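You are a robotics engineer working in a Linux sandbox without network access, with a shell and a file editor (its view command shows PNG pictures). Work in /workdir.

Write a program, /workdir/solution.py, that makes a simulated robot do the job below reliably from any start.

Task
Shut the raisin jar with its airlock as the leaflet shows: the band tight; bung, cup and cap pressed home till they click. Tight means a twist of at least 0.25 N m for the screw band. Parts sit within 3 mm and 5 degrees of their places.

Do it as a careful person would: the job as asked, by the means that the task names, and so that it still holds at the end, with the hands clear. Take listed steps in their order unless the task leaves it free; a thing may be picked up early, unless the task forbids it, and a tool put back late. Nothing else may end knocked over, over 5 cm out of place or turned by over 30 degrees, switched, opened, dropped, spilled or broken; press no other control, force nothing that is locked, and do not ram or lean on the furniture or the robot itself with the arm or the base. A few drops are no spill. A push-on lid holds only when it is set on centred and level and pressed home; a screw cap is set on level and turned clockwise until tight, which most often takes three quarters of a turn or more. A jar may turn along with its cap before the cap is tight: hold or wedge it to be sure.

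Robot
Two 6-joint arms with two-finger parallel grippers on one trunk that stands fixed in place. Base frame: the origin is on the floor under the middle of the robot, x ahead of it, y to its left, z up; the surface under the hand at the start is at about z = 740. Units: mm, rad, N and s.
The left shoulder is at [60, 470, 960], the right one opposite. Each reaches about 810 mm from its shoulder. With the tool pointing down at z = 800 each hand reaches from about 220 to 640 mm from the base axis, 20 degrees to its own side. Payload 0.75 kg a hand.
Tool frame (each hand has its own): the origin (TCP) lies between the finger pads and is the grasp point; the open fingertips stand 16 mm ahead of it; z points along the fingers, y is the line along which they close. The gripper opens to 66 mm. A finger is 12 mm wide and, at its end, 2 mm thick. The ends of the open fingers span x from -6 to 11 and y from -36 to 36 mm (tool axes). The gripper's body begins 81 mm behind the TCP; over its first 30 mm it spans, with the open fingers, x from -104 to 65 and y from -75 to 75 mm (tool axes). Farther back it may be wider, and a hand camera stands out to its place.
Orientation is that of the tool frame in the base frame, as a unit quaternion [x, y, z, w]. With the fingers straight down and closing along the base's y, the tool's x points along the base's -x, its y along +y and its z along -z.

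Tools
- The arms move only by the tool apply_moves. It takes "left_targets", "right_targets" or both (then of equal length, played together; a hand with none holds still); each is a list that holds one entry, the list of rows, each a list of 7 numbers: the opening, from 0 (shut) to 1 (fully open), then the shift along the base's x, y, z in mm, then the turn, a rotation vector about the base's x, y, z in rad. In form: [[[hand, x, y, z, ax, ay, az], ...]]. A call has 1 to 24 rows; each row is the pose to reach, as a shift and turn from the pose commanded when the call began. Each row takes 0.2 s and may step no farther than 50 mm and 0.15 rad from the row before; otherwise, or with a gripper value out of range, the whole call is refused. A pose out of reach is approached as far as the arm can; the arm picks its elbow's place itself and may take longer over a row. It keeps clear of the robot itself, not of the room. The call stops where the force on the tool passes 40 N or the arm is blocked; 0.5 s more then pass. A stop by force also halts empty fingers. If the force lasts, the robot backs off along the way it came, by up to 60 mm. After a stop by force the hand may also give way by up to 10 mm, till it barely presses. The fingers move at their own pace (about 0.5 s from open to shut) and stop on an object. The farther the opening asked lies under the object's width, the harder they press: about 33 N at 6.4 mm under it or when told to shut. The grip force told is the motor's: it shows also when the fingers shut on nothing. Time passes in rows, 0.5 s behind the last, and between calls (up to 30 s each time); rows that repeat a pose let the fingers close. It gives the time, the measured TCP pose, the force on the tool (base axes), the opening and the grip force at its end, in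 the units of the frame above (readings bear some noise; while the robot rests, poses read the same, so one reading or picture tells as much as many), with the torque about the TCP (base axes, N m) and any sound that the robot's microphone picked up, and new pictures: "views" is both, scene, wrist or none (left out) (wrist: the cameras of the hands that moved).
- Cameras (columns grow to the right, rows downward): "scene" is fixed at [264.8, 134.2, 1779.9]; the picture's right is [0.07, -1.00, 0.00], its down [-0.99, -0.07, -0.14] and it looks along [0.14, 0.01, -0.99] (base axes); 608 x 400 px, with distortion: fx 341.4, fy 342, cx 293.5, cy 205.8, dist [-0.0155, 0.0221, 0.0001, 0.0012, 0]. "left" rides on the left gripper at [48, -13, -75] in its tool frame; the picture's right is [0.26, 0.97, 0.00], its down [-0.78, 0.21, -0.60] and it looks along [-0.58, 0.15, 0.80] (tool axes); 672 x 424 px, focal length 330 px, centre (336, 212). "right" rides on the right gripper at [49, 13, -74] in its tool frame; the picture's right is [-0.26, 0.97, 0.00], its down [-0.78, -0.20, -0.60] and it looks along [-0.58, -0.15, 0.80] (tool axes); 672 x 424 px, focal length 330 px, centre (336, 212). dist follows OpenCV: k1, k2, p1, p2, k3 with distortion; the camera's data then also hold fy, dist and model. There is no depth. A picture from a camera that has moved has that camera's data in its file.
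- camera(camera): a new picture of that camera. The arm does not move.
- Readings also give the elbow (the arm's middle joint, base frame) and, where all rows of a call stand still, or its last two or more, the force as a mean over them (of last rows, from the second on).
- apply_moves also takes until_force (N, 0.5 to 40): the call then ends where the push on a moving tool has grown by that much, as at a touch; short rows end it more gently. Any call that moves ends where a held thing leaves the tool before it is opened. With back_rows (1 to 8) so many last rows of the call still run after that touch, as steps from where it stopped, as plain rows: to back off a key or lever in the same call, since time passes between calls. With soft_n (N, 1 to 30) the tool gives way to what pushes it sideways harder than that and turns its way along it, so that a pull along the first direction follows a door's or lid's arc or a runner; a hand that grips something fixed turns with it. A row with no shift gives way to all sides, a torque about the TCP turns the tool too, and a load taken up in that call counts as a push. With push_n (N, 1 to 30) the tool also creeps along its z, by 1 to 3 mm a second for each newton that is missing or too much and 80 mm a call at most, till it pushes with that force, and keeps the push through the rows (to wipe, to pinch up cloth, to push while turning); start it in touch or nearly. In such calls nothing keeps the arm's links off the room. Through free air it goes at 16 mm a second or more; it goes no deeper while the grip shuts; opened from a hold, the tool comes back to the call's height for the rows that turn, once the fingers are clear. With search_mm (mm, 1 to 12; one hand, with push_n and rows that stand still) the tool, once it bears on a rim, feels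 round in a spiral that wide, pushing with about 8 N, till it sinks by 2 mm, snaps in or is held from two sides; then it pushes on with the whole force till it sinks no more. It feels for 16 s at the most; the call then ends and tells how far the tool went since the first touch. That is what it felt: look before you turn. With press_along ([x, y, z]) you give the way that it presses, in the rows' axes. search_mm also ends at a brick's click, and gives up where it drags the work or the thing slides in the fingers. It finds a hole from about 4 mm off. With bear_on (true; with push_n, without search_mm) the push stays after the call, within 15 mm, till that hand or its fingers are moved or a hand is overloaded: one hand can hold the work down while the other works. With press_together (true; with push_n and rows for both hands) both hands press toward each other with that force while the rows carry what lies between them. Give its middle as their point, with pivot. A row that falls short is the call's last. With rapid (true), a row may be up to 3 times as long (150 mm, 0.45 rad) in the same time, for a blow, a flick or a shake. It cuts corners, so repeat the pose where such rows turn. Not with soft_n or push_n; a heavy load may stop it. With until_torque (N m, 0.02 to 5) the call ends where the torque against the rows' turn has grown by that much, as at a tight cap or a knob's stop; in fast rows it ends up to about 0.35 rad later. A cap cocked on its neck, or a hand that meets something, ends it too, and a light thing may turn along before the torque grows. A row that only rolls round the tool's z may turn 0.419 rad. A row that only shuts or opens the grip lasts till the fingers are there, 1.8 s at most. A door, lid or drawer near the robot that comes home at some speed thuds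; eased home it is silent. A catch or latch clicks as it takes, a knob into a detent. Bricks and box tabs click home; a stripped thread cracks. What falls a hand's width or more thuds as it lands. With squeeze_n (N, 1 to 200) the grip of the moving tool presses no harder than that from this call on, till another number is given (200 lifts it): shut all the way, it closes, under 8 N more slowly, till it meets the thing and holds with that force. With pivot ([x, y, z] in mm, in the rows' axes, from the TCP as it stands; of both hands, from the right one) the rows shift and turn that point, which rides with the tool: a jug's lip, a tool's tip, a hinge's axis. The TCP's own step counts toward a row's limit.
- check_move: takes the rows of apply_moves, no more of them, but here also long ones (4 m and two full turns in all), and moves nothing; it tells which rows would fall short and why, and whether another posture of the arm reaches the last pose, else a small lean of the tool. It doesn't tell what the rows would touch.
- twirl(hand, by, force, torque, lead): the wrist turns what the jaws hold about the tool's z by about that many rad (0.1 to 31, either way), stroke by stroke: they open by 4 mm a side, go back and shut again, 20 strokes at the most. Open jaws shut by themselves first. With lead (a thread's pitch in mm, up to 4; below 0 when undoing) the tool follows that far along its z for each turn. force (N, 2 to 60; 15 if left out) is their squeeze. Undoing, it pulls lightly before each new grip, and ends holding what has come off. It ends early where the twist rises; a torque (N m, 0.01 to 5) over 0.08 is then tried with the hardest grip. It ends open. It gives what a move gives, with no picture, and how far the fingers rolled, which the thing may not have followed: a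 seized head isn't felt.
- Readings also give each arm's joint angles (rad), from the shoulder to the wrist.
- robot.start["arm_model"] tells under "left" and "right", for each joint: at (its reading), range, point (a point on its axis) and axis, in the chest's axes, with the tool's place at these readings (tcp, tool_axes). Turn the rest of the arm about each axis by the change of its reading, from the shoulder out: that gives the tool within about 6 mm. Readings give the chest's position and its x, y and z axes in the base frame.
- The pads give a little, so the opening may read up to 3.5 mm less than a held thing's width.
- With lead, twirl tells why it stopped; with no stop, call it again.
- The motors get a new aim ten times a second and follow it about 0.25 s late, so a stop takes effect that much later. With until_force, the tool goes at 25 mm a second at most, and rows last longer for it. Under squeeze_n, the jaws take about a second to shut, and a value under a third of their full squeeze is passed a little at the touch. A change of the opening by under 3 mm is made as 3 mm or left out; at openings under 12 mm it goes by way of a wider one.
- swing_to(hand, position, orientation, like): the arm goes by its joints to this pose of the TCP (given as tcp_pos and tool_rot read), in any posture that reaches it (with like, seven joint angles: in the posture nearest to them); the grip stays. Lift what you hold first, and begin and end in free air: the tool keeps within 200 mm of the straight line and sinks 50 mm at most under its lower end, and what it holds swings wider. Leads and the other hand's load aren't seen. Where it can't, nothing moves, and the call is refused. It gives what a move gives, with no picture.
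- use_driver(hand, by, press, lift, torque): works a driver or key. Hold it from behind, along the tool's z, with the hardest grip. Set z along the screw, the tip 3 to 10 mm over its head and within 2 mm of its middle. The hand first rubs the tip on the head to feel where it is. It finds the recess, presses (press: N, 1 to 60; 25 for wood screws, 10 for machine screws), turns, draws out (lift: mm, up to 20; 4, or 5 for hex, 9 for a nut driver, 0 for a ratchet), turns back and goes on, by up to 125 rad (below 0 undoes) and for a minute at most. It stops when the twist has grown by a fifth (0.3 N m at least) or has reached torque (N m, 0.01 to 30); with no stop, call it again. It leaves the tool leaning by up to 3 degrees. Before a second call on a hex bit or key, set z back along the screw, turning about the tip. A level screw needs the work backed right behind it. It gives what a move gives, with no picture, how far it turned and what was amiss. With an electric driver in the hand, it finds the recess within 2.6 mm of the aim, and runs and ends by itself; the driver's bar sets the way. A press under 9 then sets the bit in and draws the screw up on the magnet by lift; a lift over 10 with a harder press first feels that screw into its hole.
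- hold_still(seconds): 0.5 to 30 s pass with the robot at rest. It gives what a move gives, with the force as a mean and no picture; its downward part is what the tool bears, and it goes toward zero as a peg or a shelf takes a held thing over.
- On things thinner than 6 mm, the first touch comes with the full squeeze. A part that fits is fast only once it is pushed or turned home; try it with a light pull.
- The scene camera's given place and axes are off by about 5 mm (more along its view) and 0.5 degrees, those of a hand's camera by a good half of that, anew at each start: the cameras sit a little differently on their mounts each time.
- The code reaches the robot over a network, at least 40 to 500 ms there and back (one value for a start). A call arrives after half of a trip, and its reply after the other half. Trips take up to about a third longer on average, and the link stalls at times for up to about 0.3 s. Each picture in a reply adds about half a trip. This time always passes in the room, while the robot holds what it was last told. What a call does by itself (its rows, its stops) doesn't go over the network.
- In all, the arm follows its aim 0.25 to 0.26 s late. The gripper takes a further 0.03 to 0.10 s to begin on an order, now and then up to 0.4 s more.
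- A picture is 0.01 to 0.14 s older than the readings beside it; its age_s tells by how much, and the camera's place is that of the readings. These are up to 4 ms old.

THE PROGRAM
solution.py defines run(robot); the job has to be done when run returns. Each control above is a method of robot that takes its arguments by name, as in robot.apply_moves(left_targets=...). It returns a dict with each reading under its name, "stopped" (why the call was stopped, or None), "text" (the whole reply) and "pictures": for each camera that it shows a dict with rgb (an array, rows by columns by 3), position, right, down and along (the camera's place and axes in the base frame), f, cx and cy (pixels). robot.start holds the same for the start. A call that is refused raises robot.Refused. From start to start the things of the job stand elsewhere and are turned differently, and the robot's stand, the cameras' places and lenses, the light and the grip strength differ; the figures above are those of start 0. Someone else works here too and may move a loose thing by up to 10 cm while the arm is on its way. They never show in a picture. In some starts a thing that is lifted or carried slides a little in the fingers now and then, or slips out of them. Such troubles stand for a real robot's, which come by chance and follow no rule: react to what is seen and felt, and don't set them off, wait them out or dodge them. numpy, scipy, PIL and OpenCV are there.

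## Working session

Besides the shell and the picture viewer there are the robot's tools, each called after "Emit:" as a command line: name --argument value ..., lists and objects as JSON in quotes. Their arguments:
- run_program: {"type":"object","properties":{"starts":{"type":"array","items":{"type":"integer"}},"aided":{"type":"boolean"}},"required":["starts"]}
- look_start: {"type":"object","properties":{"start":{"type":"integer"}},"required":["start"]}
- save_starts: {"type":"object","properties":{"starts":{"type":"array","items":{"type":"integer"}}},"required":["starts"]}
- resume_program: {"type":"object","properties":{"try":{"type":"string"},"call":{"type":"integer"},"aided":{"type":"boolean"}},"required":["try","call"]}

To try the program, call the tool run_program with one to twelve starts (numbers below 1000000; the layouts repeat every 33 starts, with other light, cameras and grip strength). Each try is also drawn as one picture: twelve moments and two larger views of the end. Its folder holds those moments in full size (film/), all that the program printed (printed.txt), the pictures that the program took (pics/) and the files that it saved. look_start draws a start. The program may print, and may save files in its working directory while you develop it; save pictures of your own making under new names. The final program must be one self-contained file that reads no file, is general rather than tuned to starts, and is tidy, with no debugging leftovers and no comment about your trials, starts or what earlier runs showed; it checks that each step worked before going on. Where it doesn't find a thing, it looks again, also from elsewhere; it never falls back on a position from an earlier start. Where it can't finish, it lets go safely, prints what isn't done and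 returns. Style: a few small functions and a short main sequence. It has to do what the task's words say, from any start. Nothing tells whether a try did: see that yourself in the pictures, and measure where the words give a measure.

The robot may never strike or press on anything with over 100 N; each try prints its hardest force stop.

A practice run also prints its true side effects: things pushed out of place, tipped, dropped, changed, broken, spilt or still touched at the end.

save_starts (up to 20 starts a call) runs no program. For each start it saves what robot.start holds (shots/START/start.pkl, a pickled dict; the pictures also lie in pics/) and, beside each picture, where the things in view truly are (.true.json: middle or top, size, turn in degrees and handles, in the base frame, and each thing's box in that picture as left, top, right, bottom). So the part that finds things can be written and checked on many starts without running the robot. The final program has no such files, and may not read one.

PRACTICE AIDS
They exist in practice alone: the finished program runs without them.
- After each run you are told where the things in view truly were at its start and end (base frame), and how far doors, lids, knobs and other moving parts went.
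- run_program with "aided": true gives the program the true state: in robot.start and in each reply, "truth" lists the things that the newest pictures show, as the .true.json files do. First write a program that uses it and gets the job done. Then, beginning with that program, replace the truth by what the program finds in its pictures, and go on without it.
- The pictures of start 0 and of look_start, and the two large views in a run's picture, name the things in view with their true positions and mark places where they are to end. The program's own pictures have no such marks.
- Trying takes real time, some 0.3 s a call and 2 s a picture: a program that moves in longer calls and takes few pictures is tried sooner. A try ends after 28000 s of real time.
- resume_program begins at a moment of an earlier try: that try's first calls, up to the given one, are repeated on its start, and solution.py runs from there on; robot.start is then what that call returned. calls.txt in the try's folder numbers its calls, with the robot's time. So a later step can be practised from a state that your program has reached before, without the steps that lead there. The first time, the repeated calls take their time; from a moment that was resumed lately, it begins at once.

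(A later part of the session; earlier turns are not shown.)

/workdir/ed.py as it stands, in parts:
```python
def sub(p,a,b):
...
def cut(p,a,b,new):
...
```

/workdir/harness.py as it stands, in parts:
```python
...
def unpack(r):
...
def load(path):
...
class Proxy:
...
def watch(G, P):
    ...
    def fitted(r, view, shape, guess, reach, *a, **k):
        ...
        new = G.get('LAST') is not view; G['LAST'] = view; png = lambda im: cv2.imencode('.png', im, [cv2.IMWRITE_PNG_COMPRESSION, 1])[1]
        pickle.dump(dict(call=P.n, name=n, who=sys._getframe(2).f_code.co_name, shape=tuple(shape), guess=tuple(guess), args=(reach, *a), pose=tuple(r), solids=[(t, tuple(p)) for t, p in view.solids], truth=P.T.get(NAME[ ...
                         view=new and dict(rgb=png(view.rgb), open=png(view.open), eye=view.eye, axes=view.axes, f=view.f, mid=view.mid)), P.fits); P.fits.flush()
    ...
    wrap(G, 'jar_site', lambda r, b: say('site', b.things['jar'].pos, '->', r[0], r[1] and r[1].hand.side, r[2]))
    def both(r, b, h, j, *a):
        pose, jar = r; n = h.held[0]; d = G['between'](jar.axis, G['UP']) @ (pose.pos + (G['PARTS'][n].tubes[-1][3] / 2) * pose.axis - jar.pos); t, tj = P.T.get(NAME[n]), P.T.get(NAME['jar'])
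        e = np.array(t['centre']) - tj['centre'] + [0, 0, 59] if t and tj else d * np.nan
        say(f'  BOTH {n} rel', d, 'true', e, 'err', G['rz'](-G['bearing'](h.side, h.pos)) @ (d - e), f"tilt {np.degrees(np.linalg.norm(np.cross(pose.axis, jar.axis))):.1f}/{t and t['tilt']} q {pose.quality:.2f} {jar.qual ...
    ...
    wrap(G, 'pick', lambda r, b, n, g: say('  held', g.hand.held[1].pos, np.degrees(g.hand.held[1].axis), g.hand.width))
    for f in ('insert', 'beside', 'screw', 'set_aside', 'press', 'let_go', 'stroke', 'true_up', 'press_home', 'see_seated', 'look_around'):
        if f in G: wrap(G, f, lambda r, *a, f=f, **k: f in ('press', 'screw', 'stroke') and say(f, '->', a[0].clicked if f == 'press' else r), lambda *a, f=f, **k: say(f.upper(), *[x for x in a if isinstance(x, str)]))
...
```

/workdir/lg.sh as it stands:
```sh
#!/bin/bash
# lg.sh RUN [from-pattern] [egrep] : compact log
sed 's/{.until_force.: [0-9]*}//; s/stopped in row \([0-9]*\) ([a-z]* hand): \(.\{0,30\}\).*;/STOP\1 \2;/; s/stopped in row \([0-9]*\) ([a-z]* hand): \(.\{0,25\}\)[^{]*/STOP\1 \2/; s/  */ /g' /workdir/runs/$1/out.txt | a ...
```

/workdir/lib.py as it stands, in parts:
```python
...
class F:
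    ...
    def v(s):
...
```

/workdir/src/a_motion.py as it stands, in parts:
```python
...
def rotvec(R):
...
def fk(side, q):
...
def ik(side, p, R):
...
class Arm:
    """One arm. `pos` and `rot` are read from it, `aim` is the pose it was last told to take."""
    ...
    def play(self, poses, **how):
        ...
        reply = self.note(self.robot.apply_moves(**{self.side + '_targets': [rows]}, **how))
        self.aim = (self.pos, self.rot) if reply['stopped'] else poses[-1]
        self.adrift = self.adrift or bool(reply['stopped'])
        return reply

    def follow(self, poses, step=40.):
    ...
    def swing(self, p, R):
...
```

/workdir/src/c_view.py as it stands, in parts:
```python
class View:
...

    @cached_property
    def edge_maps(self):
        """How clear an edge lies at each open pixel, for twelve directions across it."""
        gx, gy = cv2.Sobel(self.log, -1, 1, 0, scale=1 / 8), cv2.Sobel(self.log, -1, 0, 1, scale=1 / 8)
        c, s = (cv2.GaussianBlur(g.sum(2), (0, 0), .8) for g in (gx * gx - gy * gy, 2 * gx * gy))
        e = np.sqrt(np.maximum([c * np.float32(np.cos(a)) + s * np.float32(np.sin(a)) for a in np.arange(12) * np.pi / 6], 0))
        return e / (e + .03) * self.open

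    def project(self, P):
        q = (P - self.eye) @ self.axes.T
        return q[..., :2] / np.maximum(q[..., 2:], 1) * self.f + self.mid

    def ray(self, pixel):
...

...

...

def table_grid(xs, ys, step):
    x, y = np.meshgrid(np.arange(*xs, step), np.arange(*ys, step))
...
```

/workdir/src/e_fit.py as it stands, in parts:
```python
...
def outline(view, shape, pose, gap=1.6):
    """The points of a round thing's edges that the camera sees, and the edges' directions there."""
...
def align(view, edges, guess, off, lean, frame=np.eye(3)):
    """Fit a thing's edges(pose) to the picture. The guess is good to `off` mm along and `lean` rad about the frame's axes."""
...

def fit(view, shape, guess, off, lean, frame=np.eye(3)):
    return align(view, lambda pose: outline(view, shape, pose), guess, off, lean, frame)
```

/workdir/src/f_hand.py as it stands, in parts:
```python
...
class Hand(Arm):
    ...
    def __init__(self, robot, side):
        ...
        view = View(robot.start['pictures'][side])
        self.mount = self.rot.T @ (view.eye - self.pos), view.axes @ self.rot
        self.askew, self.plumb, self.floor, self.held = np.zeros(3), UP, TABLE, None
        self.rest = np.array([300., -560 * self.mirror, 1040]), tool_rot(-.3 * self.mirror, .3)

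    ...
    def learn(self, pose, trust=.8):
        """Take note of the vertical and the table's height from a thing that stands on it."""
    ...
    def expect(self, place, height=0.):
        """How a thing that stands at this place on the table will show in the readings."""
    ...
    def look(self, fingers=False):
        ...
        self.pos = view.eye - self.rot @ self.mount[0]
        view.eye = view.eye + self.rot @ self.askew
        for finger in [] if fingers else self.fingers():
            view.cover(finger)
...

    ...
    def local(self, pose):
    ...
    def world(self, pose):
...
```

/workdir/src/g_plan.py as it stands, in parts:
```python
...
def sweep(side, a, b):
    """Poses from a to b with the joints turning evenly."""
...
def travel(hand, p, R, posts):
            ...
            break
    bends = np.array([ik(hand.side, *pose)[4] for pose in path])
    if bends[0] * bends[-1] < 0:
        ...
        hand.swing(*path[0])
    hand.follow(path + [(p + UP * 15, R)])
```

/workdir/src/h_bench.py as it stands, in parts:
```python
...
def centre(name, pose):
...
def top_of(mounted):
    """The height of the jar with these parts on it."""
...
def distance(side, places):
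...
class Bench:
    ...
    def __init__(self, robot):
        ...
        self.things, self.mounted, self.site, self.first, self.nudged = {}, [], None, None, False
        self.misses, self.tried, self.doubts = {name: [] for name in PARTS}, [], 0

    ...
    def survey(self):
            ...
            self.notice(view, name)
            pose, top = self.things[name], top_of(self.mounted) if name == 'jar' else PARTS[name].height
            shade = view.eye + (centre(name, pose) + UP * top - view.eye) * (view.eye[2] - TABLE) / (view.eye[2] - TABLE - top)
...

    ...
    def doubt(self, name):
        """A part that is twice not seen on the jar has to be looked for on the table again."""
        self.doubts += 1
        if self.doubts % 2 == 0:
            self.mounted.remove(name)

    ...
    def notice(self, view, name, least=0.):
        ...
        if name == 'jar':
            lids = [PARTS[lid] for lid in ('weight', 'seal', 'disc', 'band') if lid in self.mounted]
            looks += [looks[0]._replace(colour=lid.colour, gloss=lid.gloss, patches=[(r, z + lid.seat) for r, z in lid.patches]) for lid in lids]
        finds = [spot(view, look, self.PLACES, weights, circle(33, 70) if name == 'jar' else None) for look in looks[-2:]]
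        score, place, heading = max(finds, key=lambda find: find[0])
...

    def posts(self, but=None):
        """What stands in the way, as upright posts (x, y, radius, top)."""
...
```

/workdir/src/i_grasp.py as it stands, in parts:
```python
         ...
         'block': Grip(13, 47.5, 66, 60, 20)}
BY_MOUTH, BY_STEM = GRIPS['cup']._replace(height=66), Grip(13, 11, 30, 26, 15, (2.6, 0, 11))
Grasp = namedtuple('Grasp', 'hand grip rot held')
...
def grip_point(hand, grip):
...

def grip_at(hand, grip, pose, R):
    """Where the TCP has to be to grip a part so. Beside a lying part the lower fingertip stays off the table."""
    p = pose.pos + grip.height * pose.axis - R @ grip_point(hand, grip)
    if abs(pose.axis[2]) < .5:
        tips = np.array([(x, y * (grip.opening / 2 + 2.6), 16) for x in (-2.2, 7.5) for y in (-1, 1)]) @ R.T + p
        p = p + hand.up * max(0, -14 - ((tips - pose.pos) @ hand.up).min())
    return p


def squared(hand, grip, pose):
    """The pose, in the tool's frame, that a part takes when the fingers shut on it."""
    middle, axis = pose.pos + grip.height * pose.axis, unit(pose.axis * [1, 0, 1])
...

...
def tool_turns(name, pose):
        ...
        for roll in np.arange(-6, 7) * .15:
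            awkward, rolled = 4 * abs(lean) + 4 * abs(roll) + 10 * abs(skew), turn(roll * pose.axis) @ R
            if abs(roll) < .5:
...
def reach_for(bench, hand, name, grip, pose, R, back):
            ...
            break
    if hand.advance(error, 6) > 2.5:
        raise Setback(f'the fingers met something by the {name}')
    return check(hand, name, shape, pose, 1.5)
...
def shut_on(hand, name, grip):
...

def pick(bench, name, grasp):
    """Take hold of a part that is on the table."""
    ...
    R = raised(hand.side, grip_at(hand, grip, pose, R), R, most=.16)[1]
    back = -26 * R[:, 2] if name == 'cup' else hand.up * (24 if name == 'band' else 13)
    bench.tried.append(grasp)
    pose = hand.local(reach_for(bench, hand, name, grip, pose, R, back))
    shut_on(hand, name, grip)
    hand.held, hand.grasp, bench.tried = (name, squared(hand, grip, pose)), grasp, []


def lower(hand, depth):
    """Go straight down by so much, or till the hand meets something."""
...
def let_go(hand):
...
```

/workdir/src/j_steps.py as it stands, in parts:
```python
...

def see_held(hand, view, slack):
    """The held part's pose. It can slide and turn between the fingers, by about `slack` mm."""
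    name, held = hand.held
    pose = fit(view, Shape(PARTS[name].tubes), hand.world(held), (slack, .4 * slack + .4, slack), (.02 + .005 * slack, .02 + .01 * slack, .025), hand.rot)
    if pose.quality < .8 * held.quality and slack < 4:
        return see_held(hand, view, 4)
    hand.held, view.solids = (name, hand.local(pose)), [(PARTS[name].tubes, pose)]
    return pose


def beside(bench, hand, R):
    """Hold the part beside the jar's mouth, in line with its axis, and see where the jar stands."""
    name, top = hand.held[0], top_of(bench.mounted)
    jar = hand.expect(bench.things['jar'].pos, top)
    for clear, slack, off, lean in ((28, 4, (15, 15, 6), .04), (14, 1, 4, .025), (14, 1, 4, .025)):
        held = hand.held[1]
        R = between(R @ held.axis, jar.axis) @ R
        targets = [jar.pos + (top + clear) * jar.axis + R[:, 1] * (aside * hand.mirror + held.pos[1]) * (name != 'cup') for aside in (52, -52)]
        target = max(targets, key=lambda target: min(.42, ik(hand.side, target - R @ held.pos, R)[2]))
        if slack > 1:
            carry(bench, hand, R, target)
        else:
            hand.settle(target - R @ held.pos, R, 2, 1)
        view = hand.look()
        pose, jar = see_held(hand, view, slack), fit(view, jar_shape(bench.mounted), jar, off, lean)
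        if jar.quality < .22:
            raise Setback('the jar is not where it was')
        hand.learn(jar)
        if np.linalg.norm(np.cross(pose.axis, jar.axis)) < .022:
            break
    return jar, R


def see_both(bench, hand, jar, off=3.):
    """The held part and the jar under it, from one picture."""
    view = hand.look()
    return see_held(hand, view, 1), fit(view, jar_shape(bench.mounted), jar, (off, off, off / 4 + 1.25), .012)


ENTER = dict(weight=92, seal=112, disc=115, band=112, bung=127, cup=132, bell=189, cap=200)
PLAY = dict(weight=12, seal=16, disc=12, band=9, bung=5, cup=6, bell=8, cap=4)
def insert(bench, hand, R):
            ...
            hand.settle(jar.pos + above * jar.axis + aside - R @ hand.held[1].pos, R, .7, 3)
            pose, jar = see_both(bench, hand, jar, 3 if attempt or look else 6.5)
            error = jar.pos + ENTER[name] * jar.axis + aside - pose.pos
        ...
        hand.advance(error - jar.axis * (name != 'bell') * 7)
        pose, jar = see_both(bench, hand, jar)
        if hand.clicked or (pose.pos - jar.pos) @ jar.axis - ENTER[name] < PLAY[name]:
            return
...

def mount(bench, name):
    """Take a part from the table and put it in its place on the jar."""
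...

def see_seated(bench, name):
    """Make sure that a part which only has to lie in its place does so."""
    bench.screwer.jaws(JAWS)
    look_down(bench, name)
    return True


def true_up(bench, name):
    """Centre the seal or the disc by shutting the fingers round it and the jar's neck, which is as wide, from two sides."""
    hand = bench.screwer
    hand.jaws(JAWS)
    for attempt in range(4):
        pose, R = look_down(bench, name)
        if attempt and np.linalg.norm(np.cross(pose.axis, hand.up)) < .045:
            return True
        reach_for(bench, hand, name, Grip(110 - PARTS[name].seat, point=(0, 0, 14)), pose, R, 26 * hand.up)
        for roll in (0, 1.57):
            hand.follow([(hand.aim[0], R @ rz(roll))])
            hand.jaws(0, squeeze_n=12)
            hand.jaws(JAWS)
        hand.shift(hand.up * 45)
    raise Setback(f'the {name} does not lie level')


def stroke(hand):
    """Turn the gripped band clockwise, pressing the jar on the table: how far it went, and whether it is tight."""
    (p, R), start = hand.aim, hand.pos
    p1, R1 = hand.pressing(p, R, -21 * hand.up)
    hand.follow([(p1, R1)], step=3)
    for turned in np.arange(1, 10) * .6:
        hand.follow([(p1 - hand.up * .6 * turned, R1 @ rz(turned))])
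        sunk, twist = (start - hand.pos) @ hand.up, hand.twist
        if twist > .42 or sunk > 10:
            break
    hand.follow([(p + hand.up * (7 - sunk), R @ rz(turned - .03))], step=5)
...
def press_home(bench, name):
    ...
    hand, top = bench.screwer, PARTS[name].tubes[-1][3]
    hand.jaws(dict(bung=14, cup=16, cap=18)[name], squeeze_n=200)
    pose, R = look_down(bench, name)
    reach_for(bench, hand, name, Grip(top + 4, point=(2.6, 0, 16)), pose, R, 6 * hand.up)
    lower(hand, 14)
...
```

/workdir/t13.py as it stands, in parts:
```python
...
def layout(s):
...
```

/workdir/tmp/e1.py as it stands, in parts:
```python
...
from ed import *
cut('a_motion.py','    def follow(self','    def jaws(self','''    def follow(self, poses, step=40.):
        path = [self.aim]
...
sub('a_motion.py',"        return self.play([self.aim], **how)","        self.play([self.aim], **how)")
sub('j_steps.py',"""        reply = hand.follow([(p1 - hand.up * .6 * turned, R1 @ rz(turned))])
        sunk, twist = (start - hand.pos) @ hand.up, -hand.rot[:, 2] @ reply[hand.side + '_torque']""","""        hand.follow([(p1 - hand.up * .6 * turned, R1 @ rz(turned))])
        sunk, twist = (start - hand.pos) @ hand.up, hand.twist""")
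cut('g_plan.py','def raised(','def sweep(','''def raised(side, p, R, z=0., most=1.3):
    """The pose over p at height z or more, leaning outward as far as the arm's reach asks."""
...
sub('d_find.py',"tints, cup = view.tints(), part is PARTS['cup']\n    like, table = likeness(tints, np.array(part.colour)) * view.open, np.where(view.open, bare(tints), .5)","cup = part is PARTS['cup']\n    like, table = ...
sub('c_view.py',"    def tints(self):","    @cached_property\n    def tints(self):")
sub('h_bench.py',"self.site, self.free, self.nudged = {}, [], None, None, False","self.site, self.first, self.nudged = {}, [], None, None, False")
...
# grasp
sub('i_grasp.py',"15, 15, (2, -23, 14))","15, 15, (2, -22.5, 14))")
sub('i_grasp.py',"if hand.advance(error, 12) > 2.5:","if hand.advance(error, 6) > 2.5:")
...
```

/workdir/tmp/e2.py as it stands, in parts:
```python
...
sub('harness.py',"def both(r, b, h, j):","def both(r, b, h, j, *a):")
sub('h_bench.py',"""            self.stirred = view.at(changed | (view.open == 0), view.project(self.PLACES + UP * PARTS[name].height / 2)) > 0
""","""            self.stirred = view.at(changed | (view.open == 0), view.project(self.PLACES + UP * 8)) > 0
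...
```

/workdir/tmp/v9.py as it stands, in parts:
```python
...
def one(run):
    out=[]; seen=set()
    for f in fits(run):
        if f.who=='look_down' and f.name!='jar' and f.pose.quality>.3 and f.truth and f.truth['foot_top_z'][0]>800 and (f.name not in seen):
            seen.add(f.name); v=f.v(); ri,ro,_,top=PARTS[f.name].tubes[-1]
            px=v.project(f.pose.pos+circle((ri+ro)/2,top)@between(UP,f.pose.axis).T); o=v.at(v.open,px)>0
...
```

View /workdir/tmp/s.png

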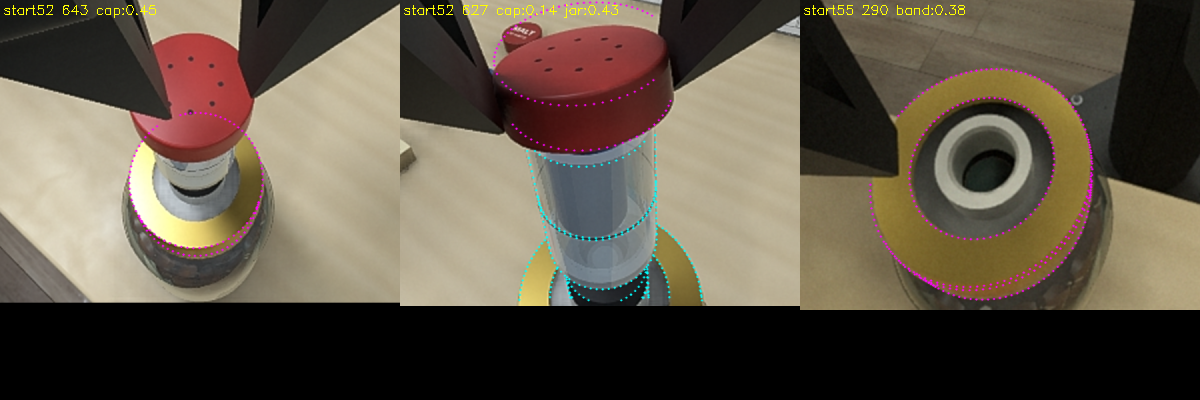

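```bash
cd /workdir && cp -r src old/src_026 && cat ed.py && python - <<'E'
from ed import *
# --- motion: falling short counts as a stop
sub('a_motion.py','''        self.aim = (self.pos, self.rot) if reply['stopped'] else poses[-1]
        self.adrift = self.adrift or bool(reply['stopped'])
        return reply
''','''        if np.linalg.norm(self.pos - poses[-1][0]) > 60:
            reply['stopped'] = reply['stopped'] or 'the arm fell short'
        self.aim = (self.pos, self.rot) if reply['stopped'] else poses[-1]
        self.adrift = self.adrift or bool(reply['stopped'])
        return reply
''')
cut('g_plan.py',"    bends = np.array","    hand.follow(path + [(p",'''    if hand.adrift:
        hand.follow(path[:1])
        hand.swing(*path[0])
    joints = np.array([ik(hand.side, *pose) for pose in path])
    if joints[0, 4] * joints[-1, 4] < 0:
        i = np.argmax(abs(joints[:, 4]) < .3)
        hand.follow(path[:i + 1])
        hand.swing(*fk(hand.side, np.r_[joints[i, :4], .22 * np.sign(joints[-1, 4]), joints[i, 5]]))
        path = sweep(hand.side, hand.aim, path[-1])
''')
E
tail -22 src/g_plan.py
```

```text
def sub(p,a,b):
    p='src/'+p if not p.endswith('harness.py') else p; s=open(p).read(); assert a in s,(p,a); open(p,'w').write(s.replace(a,b))
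def cut(p,a,b,new):
    p='src/'+p if not p.endswith('harness.py') else p; s=open(p).read(); i=s.index(a); j=s.index(b,i) if b else len(s); open(p,'w').write(s[:i]+new+s[j:])
    """Poses from a to b with the joints turning evenly."""
    qa, qb = ik(side, *a), ik(side, *b)
    n = int(np.max(abs(qb - qa) / [.06, .06, .1, .13, .13, .13])) + 1
    return [fk(side, q) for q in np.linspace(qa, qb, n + 1)]


def travel(hand, p, R, posts):
    """Go to a pose by the lowest way that passes well over everything. Only a swing gets the wrist bent the other way."""
    for z in np.arange(TABLE + 70, 1100, 25):
        path = sweep(hand.side, raised(hand.side, *hand.aim, z), raised(hand.side, p, R, z))
        if all(clearance(hand.side, *pose, JAWS, posts) > 55 for pose in path):
            break
    if hand.adrift:
        hand.follow(path[:1])
        hand.swing(*path[0])
    joints = np.array([ik(hand.side, *pose) for pose in path])
    if joints[0, 4] * joints[-1, 4] < 0:
        i = np.argmax(abs(joints[:, 4]) < .3)
        hand.follow(path[:i + 1])
        hand.swing(*fk(hand.side, np.r_[joints[i, :4], .22 * np.sign(joints[-1, 4]), joints[i, 5]]))
        path = sweep(hand.side, hand.aim, path[-1])
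    hand.follow(path + [(p + UP * 15, R)])
```

```bash
cd /workdir && cat > tmp/v10.py <<'E'
import sys,glob; sys.path.insert(0,'/workdir')
from lib import *
np.set_printoptions(precision=2)
def ref(v):
    px=v.project(table_grid((330,620),(-200,330),6)); seen=v.at(v.open,px)>0
    m=np.median(v.at(v.log,px)[seen],0) if seen.sum()>50 else np.zeros(3); return seen.sum(),np.array([m.mean(),m[0]-m[1],m[2]-m[1]])
for run in ('026_start55','026_start52','026_start43'):
    T=harness.load(f'runs/{run}/tape.pkl')
    for s in ('left','right'):
        r0=ref(View(harness.unpack(T[0][2])['pictures'][s])); L=[ref(View(harness.unpack(r)['pictures'][s])) for n,k,r in T[1:] if s in r['pictures']]
        D=np.array([x[1]-r0[1] for x in L if x[0]>50]); print(run,s,r0,len(D),np.percentile(D,[5,50,95],0).round(2).tolist())
N=[]
for i in range(33):
    st=pickle.load(open(f'shots/{i}/start.pkl','rb')); r=[ref(View(st['pictures'][s])) for s in ('left','right','scene')]; N.append([r[0][0],r[1][0],*(r[0][1]-r[2][1]),*(r[1][1]-r[2][1])])
print(np.percentile(N,[0,10,50,90,100],0))
E
python tmp/v10.py
```

```text
026_start55 left (np.int64(4361), array([ 5.  ,  0.14, -0.27], dtype=float32)) 17 [[-0.89, -0.08, -0.02], [-0.07, -0.01, -0.01], [0.05, 0.04, 0.12]]
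026_start55 right (np.int64(2139), array([ 4.84,  0.16, -0.27], dtype=float32)) 50 [[-0.92, -0.13, -0.05], [-0.02, -0.07, 0.03], [0.27, -0.02, 0.15]]
026_start52 left (np.int64(4029), array([ 5.06,  0.1 , -0.13], dtype=float32)) 48 [[-1.1, -0.05, -0.04], [-0.05, -0.01, -0.02], [0.15, 0.13, 0.08]]
026_start52 right (np.int64(2187), array([ 4.87,  0.06, -0.13], dtype=float32)) 115 [[-0.81, -0.09, -0.15], [-0.2, -0.01, 0.0], [0.4, 0.08, 0.17]]
026_start43 left (np.int64(4132), array([ 5.02,  0.09, -0.22], dtype=float32)) 1 [[0.14, -0.01, -0.01], [0.14, -0.01, -0.01], [0.14, -0.01, -0.01]]
026_start43 right (np.int64(3798), array([ 4.84,  0.1 , -0.24], dtype=float32)) 82 [[-0.97, -0.11, -0.18], [-0.55, -0.07, 0.12], [0.22, 0.1, 0.21]]
[[2812.    708.     -0.29   -0.09   -0.14   -0.67   -0.11   -0.15]
 [3179.8  2138.6    -0.11   -0.02   -0.04   -0.2    -0.05   -0.04]
 [4125.   3039.      0.02    0.01   -0.     -0.07    0.      0.01]
 [4361.   3755.8     0.17    0.04    0.02    0.09    0.05    0.04]
 [4361.   4207.      0.2     0.09    0.04    0.15    0.09    0.07]]
```

```bash
cd /workdir && python - <<'E'
from ed import *
# --- colours against a table seen earlier
cut('c_view.py','''    @cached_property
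    def tints''','def table_grid','''    @cached_property
    def table(self):
        return np.median(self.at(self.log, self.project(table_grid((330, 620), (-200, 330), 6))[self.covers_table]), 0)

    @cached_property
    def tints(self):
        """Each pixel's brightness, redness and blueness against the table's."""
        d = self.log - self.table
        return np.dstack([d.mean(2), d[..., 0] - d[..., 1], d[..., 2] - d[..., 1]])


''')
sub('c_view.py','''        return np.median(self.at(self.log, self.project(table_grid((330, 620), (-200, 330), 6))[self.covers_table]), 0)
''','''        """The table's colour."""
        pixels = self.project(table_grid((330, 620), (-200, 330), 6))
        seen = self.at(self.open, pixels) > 0
        return np.median(self.at(self.log, pixels)[seen] if seen.sum() > 50 else self.log[self.open > 0], 0)
''')
sub('f_hand.py',"        self.mount = self.rot.T @ (view.eye - self.pos), view.axes @ self.rot\n","        self.mount, self.table = (self.rot.T @ (view.eye - self.pos), view.axes @ self.rot), view.table\n")
sub('f_hand.py',"        view.eye = view.eye + self.rot @ self.askew\n","        view.eye, view.table = view.eye + self.rot @ self.askew, self.table\n")
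# --- widening fits
cut('e_fit.py','def fit(view',None,'''def fit(view, shape, guess, off, lean, frame=np.eye(3)):
    return align(view, lambda pose: outline(view, shape, pose), guess, off, lean, frame)


def fit_wider(view, shape, guess, bounds, enough, frame=np.eye(3)):
    """Fit within ever wider bounds (off, lean) till the fit is good enough."""
    best = fit(view, shape, guess, *bounds[0], frame)
    for off, lean in bounds[1:]:
        if best.quality < enough and (pose := fit(view, shape, guess, off, lean, frame)).quality > best.quality + .03:
            best = pose
    return best
''')
# --- grips
cut('i_grasp.py','def grip_at','def squared','''def grip_at(hand, grip, pose, R):
    """Where the TCP has to be to grip a part so. Leaning fingers reach farther round a standing part; by a lying one they stay off the table."""
    p = pose.pos + grip.height * pose.axis - R @ grip_point(hand, grip)
    if abs(pose.axis[2]) > .5:
        lean = R[:, 2] - (R[:, 2] @ pose.axis) * pose.axis
        return p + 7 * lean + 4.5 * np.linalg.norm(lean) * pose.axis
    tips = np.array([(x, y * (grip.opening / 2 + 2.6), 16) for x in (-2.2, 7.5) for y in (-1, 1)]) @ R.T + p
    return p + hand.up * max(0, -13 - ((tips - pose.pos) @ hand.up).min())


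''')
sub('i_grasp.py',"Grip(13, 11, 30, 26, 15, (2.6, 0, 11))","Grip(13, 11, 26, 26, 15, (2.6, 0, 11))")
sub('i_grasp.py',"4 * abs(lean) + 4 * abs(roll)","4 * abs(lean) + 5 * max(0, lean) + 4 * abs(roll)")
sub('i_grasp.py',"    if hand.advance(error, 6) > 2.5:\n","    left = hand.advance(error, 6)\n    if left > 2.5 and hand.advance(left * unit(error) + 3 * hand.up, 6) > 2.5:\n")
sub('i_grasp.py','''def pick(bench''','''def take(bench, name, grasp, pose, R, back):
    hand, grip = grasp.hand, grasp.grip
    pose = hand.local(reach_for(bench, hand, name, grip, pose, R, back))
    shut_on(hand, name, grip)
    hand.held, hand.grasp = (name, squared(hand, grip, pose)), grasp


def pick(bench''')
cut('i_grasp.py',"    back = -26 * R","def lower",'''    bench.tried.append(grasp)
    take(bench, name, grasp, pose, R, -26 * R[:, 2] if name == 'cup' else hand.up * (24 if name == 'band' else 13))
    bench.tried = []


''')
# --- jar looks
sub('h_bench.py',"self.misses, self.tried, self.doubts = {name: [] for name in PARTS}, [], 0","self.misses, self.tried, self.doubted = {name: [] for name in PARTS}, [], []")
sub('h_bench.py','''        self.doubts += 1
        if self.doubts % 2 == 0:
''','''        self.doubted.append(name)
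        if self.doubted.count(name) % 2 == 0:
''')
sub('h_bench.py',"if lid in self.mounted]","if lid in self.mounted + self.doubted]")
sub('h_bench.py',"for look in looks[-2:]]","for look in looks[-3:]]")
sub('h_bench.py',"top_of(self.mounted) if name == 'jar' else PARTS[name].height","top_of(self.mounted + self.doubted) if name == 'jar' else PARTS[name].height")
# --- seeing the held part and the jar
cut('j_steps.py','def see_held','ENTER = ','''def see_held(hand, view, slack):
    """The held part's pose. It can slide and turn between the fingers, by about `slack` mm or more."""
    name, held = hand.held
    bounds = [((s, .25 * s + .6, s), (.02 + .005 * s, .015 + .014 * s, .025)) for s in (1, 4, 9) if s >= slack]
    pose = fit_wider(view, Shape(PARTS[name].tubes), hand.world(held), bounds, max(.3, .8 * held.quality), hand.rot)
    if pose.quality < .13:
        raise Setback(f'the {name} has shifted in the fingers')
    hand.held, view.solids = (name, hand.local(pose)), [(PARTS[name].tubes, pose)]
    return pose


def see_both(bench, hand, jar, first=False):
    """The held part and the jar by it, from one picture."""
    view, bounds = hand.look(), ((8, 8, 6), .02) if 'seal' in bench.mounted else ((12, 12, 9), .03)
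    pose, jar = see_held(hand, view, 4 if first else 1), fit(view, jar_shape(bench.mounted), jar, *(((15, 15, 6), .04) if first else bounds))
    if jar.quality < (.19 if first else .14):
        raise Setback('the jar is not where it was')
    return pose, jar


def beside(bench, hand, R):
    """Hold the part beside the jar's mouth, in line with its axis, and see where the jar stands."""
    name, top = hand.held[0], top_of(bench.mounted)
    jar = hand.expect(bench.things['jar'].pos, top)
    for look, clear in enumerate((28, 14, 14)):
        held = hand.held[1]
        R = between(R @ held.axis, jar.axis) @ R
        asides = [-30 * unit(R[:, 2] * [1, 1, 0])] if name == 'cup' else [R[:, 1] * (aside * hand.mirror + held.pos[1]) for aside in (52, -52)]
        target = max(jar.pos + (top + clear) * jar.axis + asides, key=lambda target: min(.42, ik(hand.side, target - R @ held.pos, R)[2]))
        if look:
            hand.settle(target - R @ held.pos, R, 2, 1)
        else:
            carry(bench, hand, R, target)
        pose, jar = see_both(bench, hand, jar, not look)
        hand.learn(jar)
        if np.linalg.norm(np.cross(pose.axis, jar.axis)) < .022:
            break
    return jar, R


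''')
sub('j_steps.py',"see_both(bench, hand, jar, 3 if attempt or look else 6.5)","see_both(bench, hand, jar)")
sub('j_steps.py','''        pose, jar = see_both(bench, hand, jar)
        if hand.clicked or (pose.pos''','''        if hand.clicked:
            return
        pose, jar = see_both(bench, hand, jar)
        if (pose.pos''')
cut('j_steps.py','def mount(','def see_seated','''def put_on(bench, hand, R):
    name = hand.held[0]
    insert(bench, hand, R)
    if name == 'band':
        press(hand, (10,))
    let_go(hand)
    bench.mounted.append(name)


def mount(bench, name):
    """Take a part from the table and put it in its place on the jar."""
    way = way_to_jar(bench, name)
    if not way:
        return set_aside(bench, name, bench.things['jar'].pos)
    pick(bench, name, way[0])
    put_on(bench, way[0].hand, way[1])


def look_down(bench, name, roll=0.):
    """See the jar's topmost part from straight above, the fingers open: the part's pose and the tool's turn."""
    hand, part, top = bench.screwer, PARTS[name], top_of(bench.mounted)
    jar = hand.expect(bench.things['jar'].pos, top)
    R = between(UP, jar.axis) @ tool_rot(bearing(hand.side, jar.pos)) @ rz(roll)
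    over, R = raised(hand.side, jar.pos + (top + 46) * jar.axis, R)
    hand.jaws(JAWS)
    if np.linalg.norm(hand.pos - over) > 60:
        travel(hand, over, R, bench.posts())
    hand.follow(sweep(hand.side, hand.aim, (over + UP * 15, R)))
    hand.settle(over, R, 3, 1)
    view, bounds = hand.look(), [((15, 15, 7), .06), ((12, 12, 5), .16)]
    if name in ('weight', 'cup', 'bell', 'cap'):
        jar, bounds = fit(view, jar_shape(bench.mounted), jar, (15, 15, 7), .04), [(2, .02), (5, .08)]
    pose = fit_wider(view, Shape(part.tubes), Pose(jar.pos + part.seat * jar.axis, jar.axis), bounds, .44 if name in ('seal', 'disc', 'cap') else .33)
    if pose.quality < .2 or not shows(view, name, pose):
        bench.doubt(name)
        raise Setback(f'the {name} is not to be seen on the jar')
    bench.things['jar'] = Pose(centre('jar', pose))
    return pose, R


''')
cut('j_steps.py','def see_seated','def stroke','''def see_seated(bench, name):
    """Make sure that a part which only has to lie in its place does so."""
    look_down(bench, name)
    return True


def reseat(bench, name, pose, R):
    """Lift a part that lies askew on the jar by its high side, and put it in again."""
    hand, grip = bench.screwer, GRIPS[name]
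    pose, R = look_down(bench, name, max(np.linspace(-2.6, 2.6, 14), key=lambda roll: hand.mirror * (R @ rz(roll))[:, 1] @ (pose.axis - hand.up)))
    hand.jaws(grip.opening)
    take(bench, name, Grasp(hand, grip, R, None), pose, R, 20 * hand.up)
    bench.mounted.remove(name)
    put_on(bench, hand, R)


def true_up(bench, name):
    """Centre the seal or the disc by shutting the fingers round it and the jar's neck, which is as wide, from two sides."""
    hand = bench.screwer
    pose, R = look_down(bench, name)
    for _ in range(2):
        reach_for(bench, hand, name, Grip(110 - PARTS[name].seat, point=(0, 0, 14)), pose, R, 26 * hand.up)
        for roll in (0, 1.57):
            hand.follow([(hand.aim[0], R @ rz(roll))])
            hand.jaws(0, squeeze_n=12)
            hand.jaws(JAWS)
        hand.shift(hand.up * 45)
        pose, R = look_down(bench, name)
        if np.linalg.norm(np.cross(pose.axis, hand.up)) < .045:
            return True
    reseat(bench, name, pose, R)


''')
sub('j_steps.py','''    hand = bench.screwer
    hand.jaws(JAWS)
    for attempt in range(14):''','''    hand = bench.screwer
    for attempt in range(14):''')
sub('j_steps.py','''    hand.jaws(dict(bung=14, cup=16, cap=18)[name], squeeze_n=200)
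    pose, R = look_down(bench, name)
''','''    pose, R = look_down(bench, name)
    hand.jaws(dict(bung=14, cup=16, cap=18)[name], squeeze_n=200)
''')
sub('harness.py',"who=sys._getframe(2).f_code.co_name, shape","who=sys._getframe(2 + (sys._getframe(2).f_code.co_name == 'fit_wider')).f_code.co_name, first=sys._getframe(2).f_locals.get('first'), caller=sys._getframe(3).f_code.co_name, shape")
sub('harness.py',"    def both(r, b, h, j, *a):\n","    def both(r, b, h, j, *a):\n        if a: return\n")
sub('harness.py',"'see_seated', 'look_around'","'see_seated', 'look_around', 'reseat'")
E
./build.sh dev; cat dry.sh; sed -i 's/v=f.v(); ri/v=f.v(); v.table=TB[f.call]; ri/; s/    out=\[\]; seen=set()/    out=[]; seen=set(); T=harness.load(f"runs\/{run}\/tape.pkl"); st=harness.unpack(T[0][2]); tb={s:View(st["pictures"][s]).table for s in SHOULDER}; TB={i:tb.get(k.get("camera")) for i,(n,k,r) in enumerate(T)}/' tmp/v9.py; python tmp/v9.py | grep -v "^    "
```

```text
(timeout 550 python3 dry.py $(seq 0 2 32) > tmp/d0.txt 2>&1 & timeout 550 python3 dry.py $(seq 1 2 32) > tmp/d1.txt 2>&1; wait); sort -n tmp/d0.txt tmp/d1.txt | sed -E 's/weight/w/g; s/ ASIDE/!/g; s/ MOVED/!/g; s/ [a-z]*:[lr](0|8|16)( |$)/\2/g; s/ [a-z]*:[lr](0|8|16)( |$)/\2/g; s/ [a-z]*:[lr](0|8|16)( |$)/\2/g; s/r-?0s/s/g; s/s-?0//g'multiprocessing.pool.RemoteTraceback: 
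"""
Traceback (most recent call last):
  File "/workdir/tmp/v9.py", line 10, in one
    t=np.median(v.at(v.tints,px)[o],0); raw=np.median(v.at(v.rgb,px)[o],0)
                     ^^^^^^^
  File "<string>", line 237, in tints
TypeError: unsupported operand type(s) for -: 'float' and 'NoneType'
"""

The above exception was the direct cause of the following exception:

Traceback (most recent call last):
  File "/workdir/tmp/v9.py", line 15, in <module>
    with Pool(2) as p: R=sum(p.map(one,runs,1),[])
                             ~~~~~^^^^^^^^^^^^
TypeError: unsupported operand type(s) for -: 'float' and 'NoneType'
```

```bash
cd /workdir && sed -i 's/TB={i:tb.get(k.get("camera")) for i,(n,k,r) in enumerate(T)}/TB={i:tb[next((s for s in SHOULDER if s+"_targets" in T[min(i,len(T))-1][1]),"left")] for i in range(1,2000)}/' tmp/v9.py; python tmp/v9.py | grep -v "^    "; bash dry.sh
```

```text
weight 22 (-0.12, -0.32, 0.12) min [-0.13 -0.42  0.03] med [-0.06 -0.35  0.13] max [ 0.67 -0.28  0.15] like [0.38 0.44 0.97] q [0.31 0.32 0.42]
seal 27 (-0.29, 0.41, -0.3) min [-0.46  0.42 -0.51] med [-0.27  0.48 -0.4 ] max [ 0.47  0.55 -0.35] like [0.26 0.36 0.8 ] q [0.34 0.44 0.56]
disc 27 (0.18, -0.08, 0.16) min [ 0.19 -0.16  0.07] med [ 0.34 -0.09  0.17] max [ 1.12 -0.02  0.19] like [0.24 0.42 0.95] q [0.45 0.49 0.54]
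band 25 (-0.3, 0.06, -0.36) min [-0.38 -0.01 -0.47] med [-0.11  0.05 -0.39] max [ 0.71  0.12 -0.35] like [0.24 0.33 0.73] q [0.38 0.38 0.41]
bung 23 (-0.87, -0.07, 0.17) min [-0.98 -0.12  0.11] med [-0.82 -0.1   0.22] max [ 0.03 -0.03  0.24] like [0.32 0.44 0.85] q [0.34 0.6  0.66]
cup 13 (0.04, -0.125, 0.2) min [ 0.02 -0.1   0.03] med [ 0.13 -0.09  0.14] max [ 1.07 -0.06  0.16] like [0.15 0.41 0.89] q [0.31 0.33 0.39]
bell 11 (-0.28, -0.66, 0.55) min [-0.36 -0.85  0.46] med [-0.23 -0.8   0.58] max [ 0.64 -0.68  0.6 ] like [0.29 0.63 0.85] q [0.33 0.34 0.44]
cap 12 (-0.5, 0.78, 0.13) min [-0.74 -0.07  0.04] med [-0.47  0.83  0.13] max [0.43 0.85 0.16] like [0.25 0.3  0.93] q [0.45 0.57 0.68]
0 w:l0! jar:l8! bung:l24 cup:l50/h66s-15>40 bell:l24 cap:l24 4s
1 jar:l16! cup:r12/h48r9! cup:l16/h48>74 bell:l32 3s
2 jar:l0! cup:l42/h13r-17! cup:l0/h48>90 bell:r24 cap:r24 2s
3 w:l24 cup:r0/h48>90 cap:l32 2s
4 jar:l32! disc:l24 cup:l26/h48r-25>90 cap:r0! 6s
5 jar:r24! w:l24 seal:r24 disc:l24 band:r24 bung:r24 cup:r19/h48r-17>82 bell:r32 3s
6 disc:l32 band:r0! cup:r33/h48r24s15>74 2s
7 jar:l0! seal:l39! band:r8! bung:l24 cup:l0/h48>90 3s
8 disc:l8! jar:l24! w:l39! band:r24 bung:r24 cup:l18/h48r-9>106 bell:r32 cap:r32 3s
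9 cup:l8/h48>82 1s
10 bung:r24 cup:r0/h48>90 bell:l8! cap:r32 2s
11 bung:l0! jar:l16! disc:l39! cup:r8/h48>98 cap:r24 4s
12 jar:l8! w:l24 band:r24 bung:r24 cup:r0/h48>90 bell:r32 cap:r32 2s
13 jar:l0! cup:r39/h48>51 FAIL(the cap cannot be reached) 69s
14 jar:l8! seal:l24 cup:r18/h48r-9>106 cap:r32 3s
15 bung:r16! jar:r0! disc:l39! cup:r45/h66r-24s-15>58 7s
16 band:r8! jar:r24! cup:l0/h48>90 5s
17 jar:l0! w:r0! seal:l32 cup:r0/h48>90 bell:r0! cap:l32 2s
18 disc:r39! band:l24 cup:r0/h48s-15>90 2s
19 disc:l32 cup:r45/h48>45 bell:l24! cap:r32 1s
20 cup:r0/h48>90 bell:r24 cap:r24 1s
21 disc:l16! cup:r0/h48>90 1s
22 jar:r16! w:l24! disc:r24 bung:l32! cup:r8/h48s15>98 bell:r24 2s
23 jar:r16! seal:r32 disc:l39! cup:r9/h48r-8s15>90 2s
24 jar:l24! disc:l24 cup:r0/h48>90 cap:r0! 2s
25 jar:r0! band:l24 cup:r23/h48r-17>106 2s
26 jar:l0! band:l32 cup:l48/h13r39! cup:l0/h48>90 bell:l32 3s
27 seal:l0! jar:l16! band:r0! cup:l9/h48r-9>90 cap:r0! 5s
28 jar:r8! w:r32 disc:l32 bung:r32 cup:r12/h48r-9>98 bell:l45! 2s
29 band:l32! cup:l23/h48r17! jar:r32! cup:l24/h48>66 bell:l24 3s
30 jar:r0! w:l24 seal:l24 disc:r32 bung:r32 cup:r0/h48>90 cap:r32 2s
31 jar:l0! w:l24 seal:l32 band:l24 block:r32! cup:r52/h13r-45! cup:l9/h48r-9>90 bell:r0! 25s
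32 jar:l0! disc:l24 cup:l9/h48r9>90 bell:l32 cap:l32 2s
```

```bash
cd /workdir && cat dry.py | head -40
```

```text
"""plans every layout offline, without a robot"""
import sys,time
from lib import *
import lib
from t13 import layout
G=lib.__dict__
def dry(s):
    t0=time.time()
    st=pickle.load(open(f'shots/{s}/start.pkl','rb')); L=layout(s)
    for k in range(34,70,33):
        pass
    rb=type('R',(),{'start':st})(); b=Bench.__new__(Bench); b.hands=[Hand(rb,sd) for sd in SHOULDER]; b.mounted=[]; b.things={}; out=[]; b.misses={n:[] for n in PARTS}
    for n,t in L.items():
        if t:
            c=np.r_[t['centre'][:2],740.]; h=np.radians(t['yaw'])
            b.things[n]=lying(n,c-14*rz(h)[:,0]*(n=='cup'),h)
    if 'jar' not in b.things: return print(s,'no jar')
    y0=L['block']['centre'][1] if L['block'] else -170; x0=L['block']['centre'][0] if L['block'] else 590; C=b.CELLS
    clutter=C[~((C[:,0]>x0-285)&(C[:,0]<x0+125)&(C[:,1]>y0-100)&(C[:,1]<y0+415))]
    b.things.setdefault('block',Pose(np.array([x0,y0,740.])))
    for n in PARTS: b.things.setdefault(n,Pose(np.array([400.,480,740])))
    def paint():
        b.clutter=clutter
    def pick_(bench,n,g):
        g.hand.held=(n,g.held); out.append(f"{n}:{g.hand.side[0]}{np.degrees(np.arccos(-g.rot[2,2])):.0f}"+(f"/h{g.grip.height}r{np.degrees(g.rot[2,1]):.0f}s{np.degrees(g.rot[:,1]@b.things[n].axis):.0f}" if n=='cup' else ''))
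    def slide_(bench,n,g,p): pick_(bench,n,g); b.things[n]=Pose(p); out.append('MOVED')
    def put_(bench,h,R,t): n,held=h.held; b.things[n]=Pose(t,R@held.axis); out.append('ASIDE')
    def ins_(bench,h,R): out[-1]+=f">{np.degrees(np.arccos(-R[2,2])):.0f}" if h.held[0]=='cup' else ''
    G.update(slide=slide_,pick=pick_,put_down=put_,insert=ins_,press=lambda *a:0,let_go=lambda *a:0)
    b.site=None; b.nudged=False; b.tried=[]; paint()
    for name in FINISH:
        for _ in range(12):
            try:
                if name in b.mounted: break
                if b.site is None: bring_jar(b)
                else: mount(b,name)
            except StopIteration: pass
            except Setback as w: out.append(f'FAIL({w})'); b.mounted.append(name); b.site=b.things['jar'].pos; break
        else: out.append('LOOP'); b.mounted.append(name)
    print(s,' '.join(out),f'{time.time()-t0:.0f}s',flush=True)
```

```bash
cd /workdir && cat > tmp/v11.py <<'E'
import sys; sys.path.insert(0,'/workdir')
from lib import *
from t13 import layout
np.set_printoptions(precision=2)
R=[]
for s in range(33):
    for n,t in layout(s).items():
        if t: c=np.array(t['centre'],float); R.append((min(distance(sd,c) for sd in SHOULDER).round(),s,n,c[:2].tolist()))
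print(*sorted(R)[::-1][:14],sep='\n')
class H: mirror=1; up=UP; side='right'
for n in ('weight','cap','seal','jar','band'):
  for tilt in (39,45,50,55):
    R=tool_rot(0,np.radians(tilt)); ok=[]
    for d in range(560,800,2):
        pose=Pose(np.array([60.+d,-470,740])); p=grip_at(H,GRIPS[n],pose,R)
        ok.append((reachable('right',p,R) and reachable('right',p+UP*30,R), reachable('right',hover_at(H,GRIPS[n],pose,R),R)))
    ok=np.array(ok); d=560+2*np.flatnonzero(ok.all(1)).max() if ok.all(1).any() else 0
    pose=Pose(np.array([60.+d,-470,740])); p=grip_at(H,GRIPS[n],pose,R); print(n,tilt,d,ik('right',p,R)[1:3],'body',((BODY@R.T+p)[:,2].min()-740).round(),end=' | ')
  print()
E
python tmp/v11.py
```

```text
(np.float64(739.0), 15, 'cup', [674.0, -59.0])
(np.float64(735.0), 31, 'cup', [673.0, -64.0])
(np.float64(726.0), 26, 'cup', [633.0, 25.0])
(np.float64(725.0), 2, 'cup', [636.0, 29.0])
(np.float64(718.0), 19, 'cup', [700.0, -145.0])
(np.float64(712.0), 8, 'weight', [606.0, 13.0])
(np.float64(708.0), 0, 'cup', [618.0, -35.0])
(np.float64(705.0), 11, 'disc', [657.0, 95.0])
(np.float64(698.0), 15, 'disc', [620.0, 53.0])
(np.float64(696.0), 28, 'bell', [642.0, 89.0])
(np.float64(694.0), 23, 'disc', [593.0, 25.0])
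(np.float64(694.0), 14, 'cap', [606.0, -42.0])
(np.float64(692.0), 13, 'cup', [570.0, -3.0])
(np.float64(689.0), 18, 'disc', [575.0, 12.0])
weight 39 716 [1.39 0.48] body 40.0 | weight 45 728 [1.39 0.53] body 29.0 | weight 50 572 [0.92 1.61] body 20.0 | weight 55 628 [1.05 1.39] body 11.0 | 
cap 39 714 [1.4 0.5] body 30.0 | cap 45 724 [1.39 0.56] body 19.0 | cap 50 580 [0.96 1.57] body 10.0 | cap 55 634 [1.09 1.35] body 1.0 | 
seal 39 712 [1.39 0.52] body 28.0 | seal 45 724 [1.4  0.56] body 18.0 | seal 50 582 [0.97 1.56] body 9.0 | seal 55 636 [1.1  1.33] body -0.0 | 
jar 39 716 [1.24 0.45] body 135.0 | jar 45 736 [1.29 0.42] body 124.0 | jar 50 750 [1.31 0.4 ] body 115.0 | jar 55 762 [1.34 0.4 ] body 106.0 | 
band 39 716 [1.39 0.5 ] body 33.0 | band 45 726 [1.39 0.56] body 22.0 | band 50 580 [0.95 1.58] body 13.0 | band 55 634 [1.08 1.36] body 3.0 | 
```

```bash
cd /workdir && python - <<'E'
from lib import *
from t13 import layout
L=layout(13); print({n:t and t['centre'][:2] for n,t in L.items()})
E
python - <<'E'
import cv2
im=cv2.imread('/workdir/shots/13/pics/000_scene.png'); cv2.imwrite('/workdir/tmp/s.png',cv2.resize(im[40:260,150:480],None,fx=2.5,fy=2.5,interpolation=cv2.INTER_CUBIC))
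E
```

```text
{'weight': [290.0, 19.0], 'seal': [296.0, 132.0], 'disc': [515.0, 130.0], 'band': [406.0, -141.0], 'bung': [314.0, 204.0], 'bell': [358.0, 247.0], 'cap': [213.0, 34.0], 'block': [490.0, -120.0], 'cup': [570.0, -3.0], 'jar': [395.0, 4.0]}
```

View /workdir/tmp/s.png

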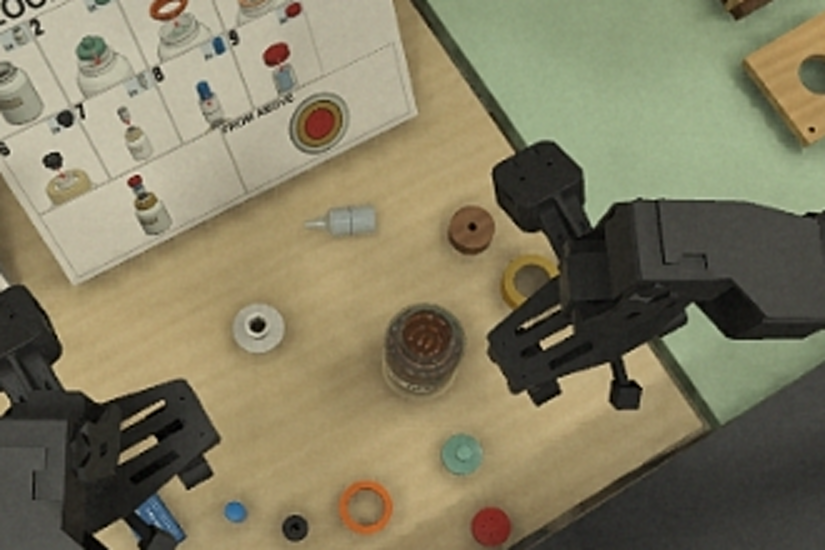

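```bash
cd /workdir && W=200 ./lg.sh 025_start46 "PICK cap" "PICK|SETB|settle" | head -5; cat src/a_motion.py > solution.py && cat >> solution.py <<'E'

def run(robot):
    a = Arm(robot, 'right'); f = open('out.txt', 'w')
    a.swing(np.array([380., -100, 960]), tool_rot(.8))
    for y, z in ((0, 775), (-150, 775), (-300, 775), (0, 850), (0, 950)):
        for h, tilt in ((0, 0), (1.57, 0), (3.0, 0), (1.57, .5)):
            lo, hi, text = 60, 340, ''
            while hi - lo > 3:
                x = (lo + hi) / 2; p0, R0 = a.aim; R = tool_rot(h, tilt); turnv = rotvec(R @ R0.T)
                rows = [[1, *(np.array([380, y, z]) - p0), *turnv], [1, *(np.array([x, y, z]) - p0), *turnv]]
                r = robot.check_move(right_targets=[[list(map(float, row)) for row in rows]])
                if hi == 340 and y == 0 and h == 0: print({k: v for k, v in r.items() if not k.startswith(('left', 'right', 'chest', 'truth'))}, file=f)
                if 'short' in r['text'] and 'no row' not in r['text'].lower(): lo, text = x, r['text']
                else: hi = x
            print(y, z, h, tilt, hi, text[:200].replace('\n', ' '), file=f, flush=True)
E
```

```text
[588] PICK cap 6 left q [-1.26, 0.88, 1.39, -0.0, 0.87, 1.89] tilt 0 yz 0 skew 0
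[592] settle t1265.6 err [-0. 0.8 -0.2] 0.3deg
[594] settle t1269.8 err [ 0.5 -0.5 0.3] 0.4deg
[601] settle t1285.2 err [ 0.3 -0.1 -0.6] 0.3deg
[603] settle t1289.2 err [ 0.3 0.3 -1. ] 0.3deg
```

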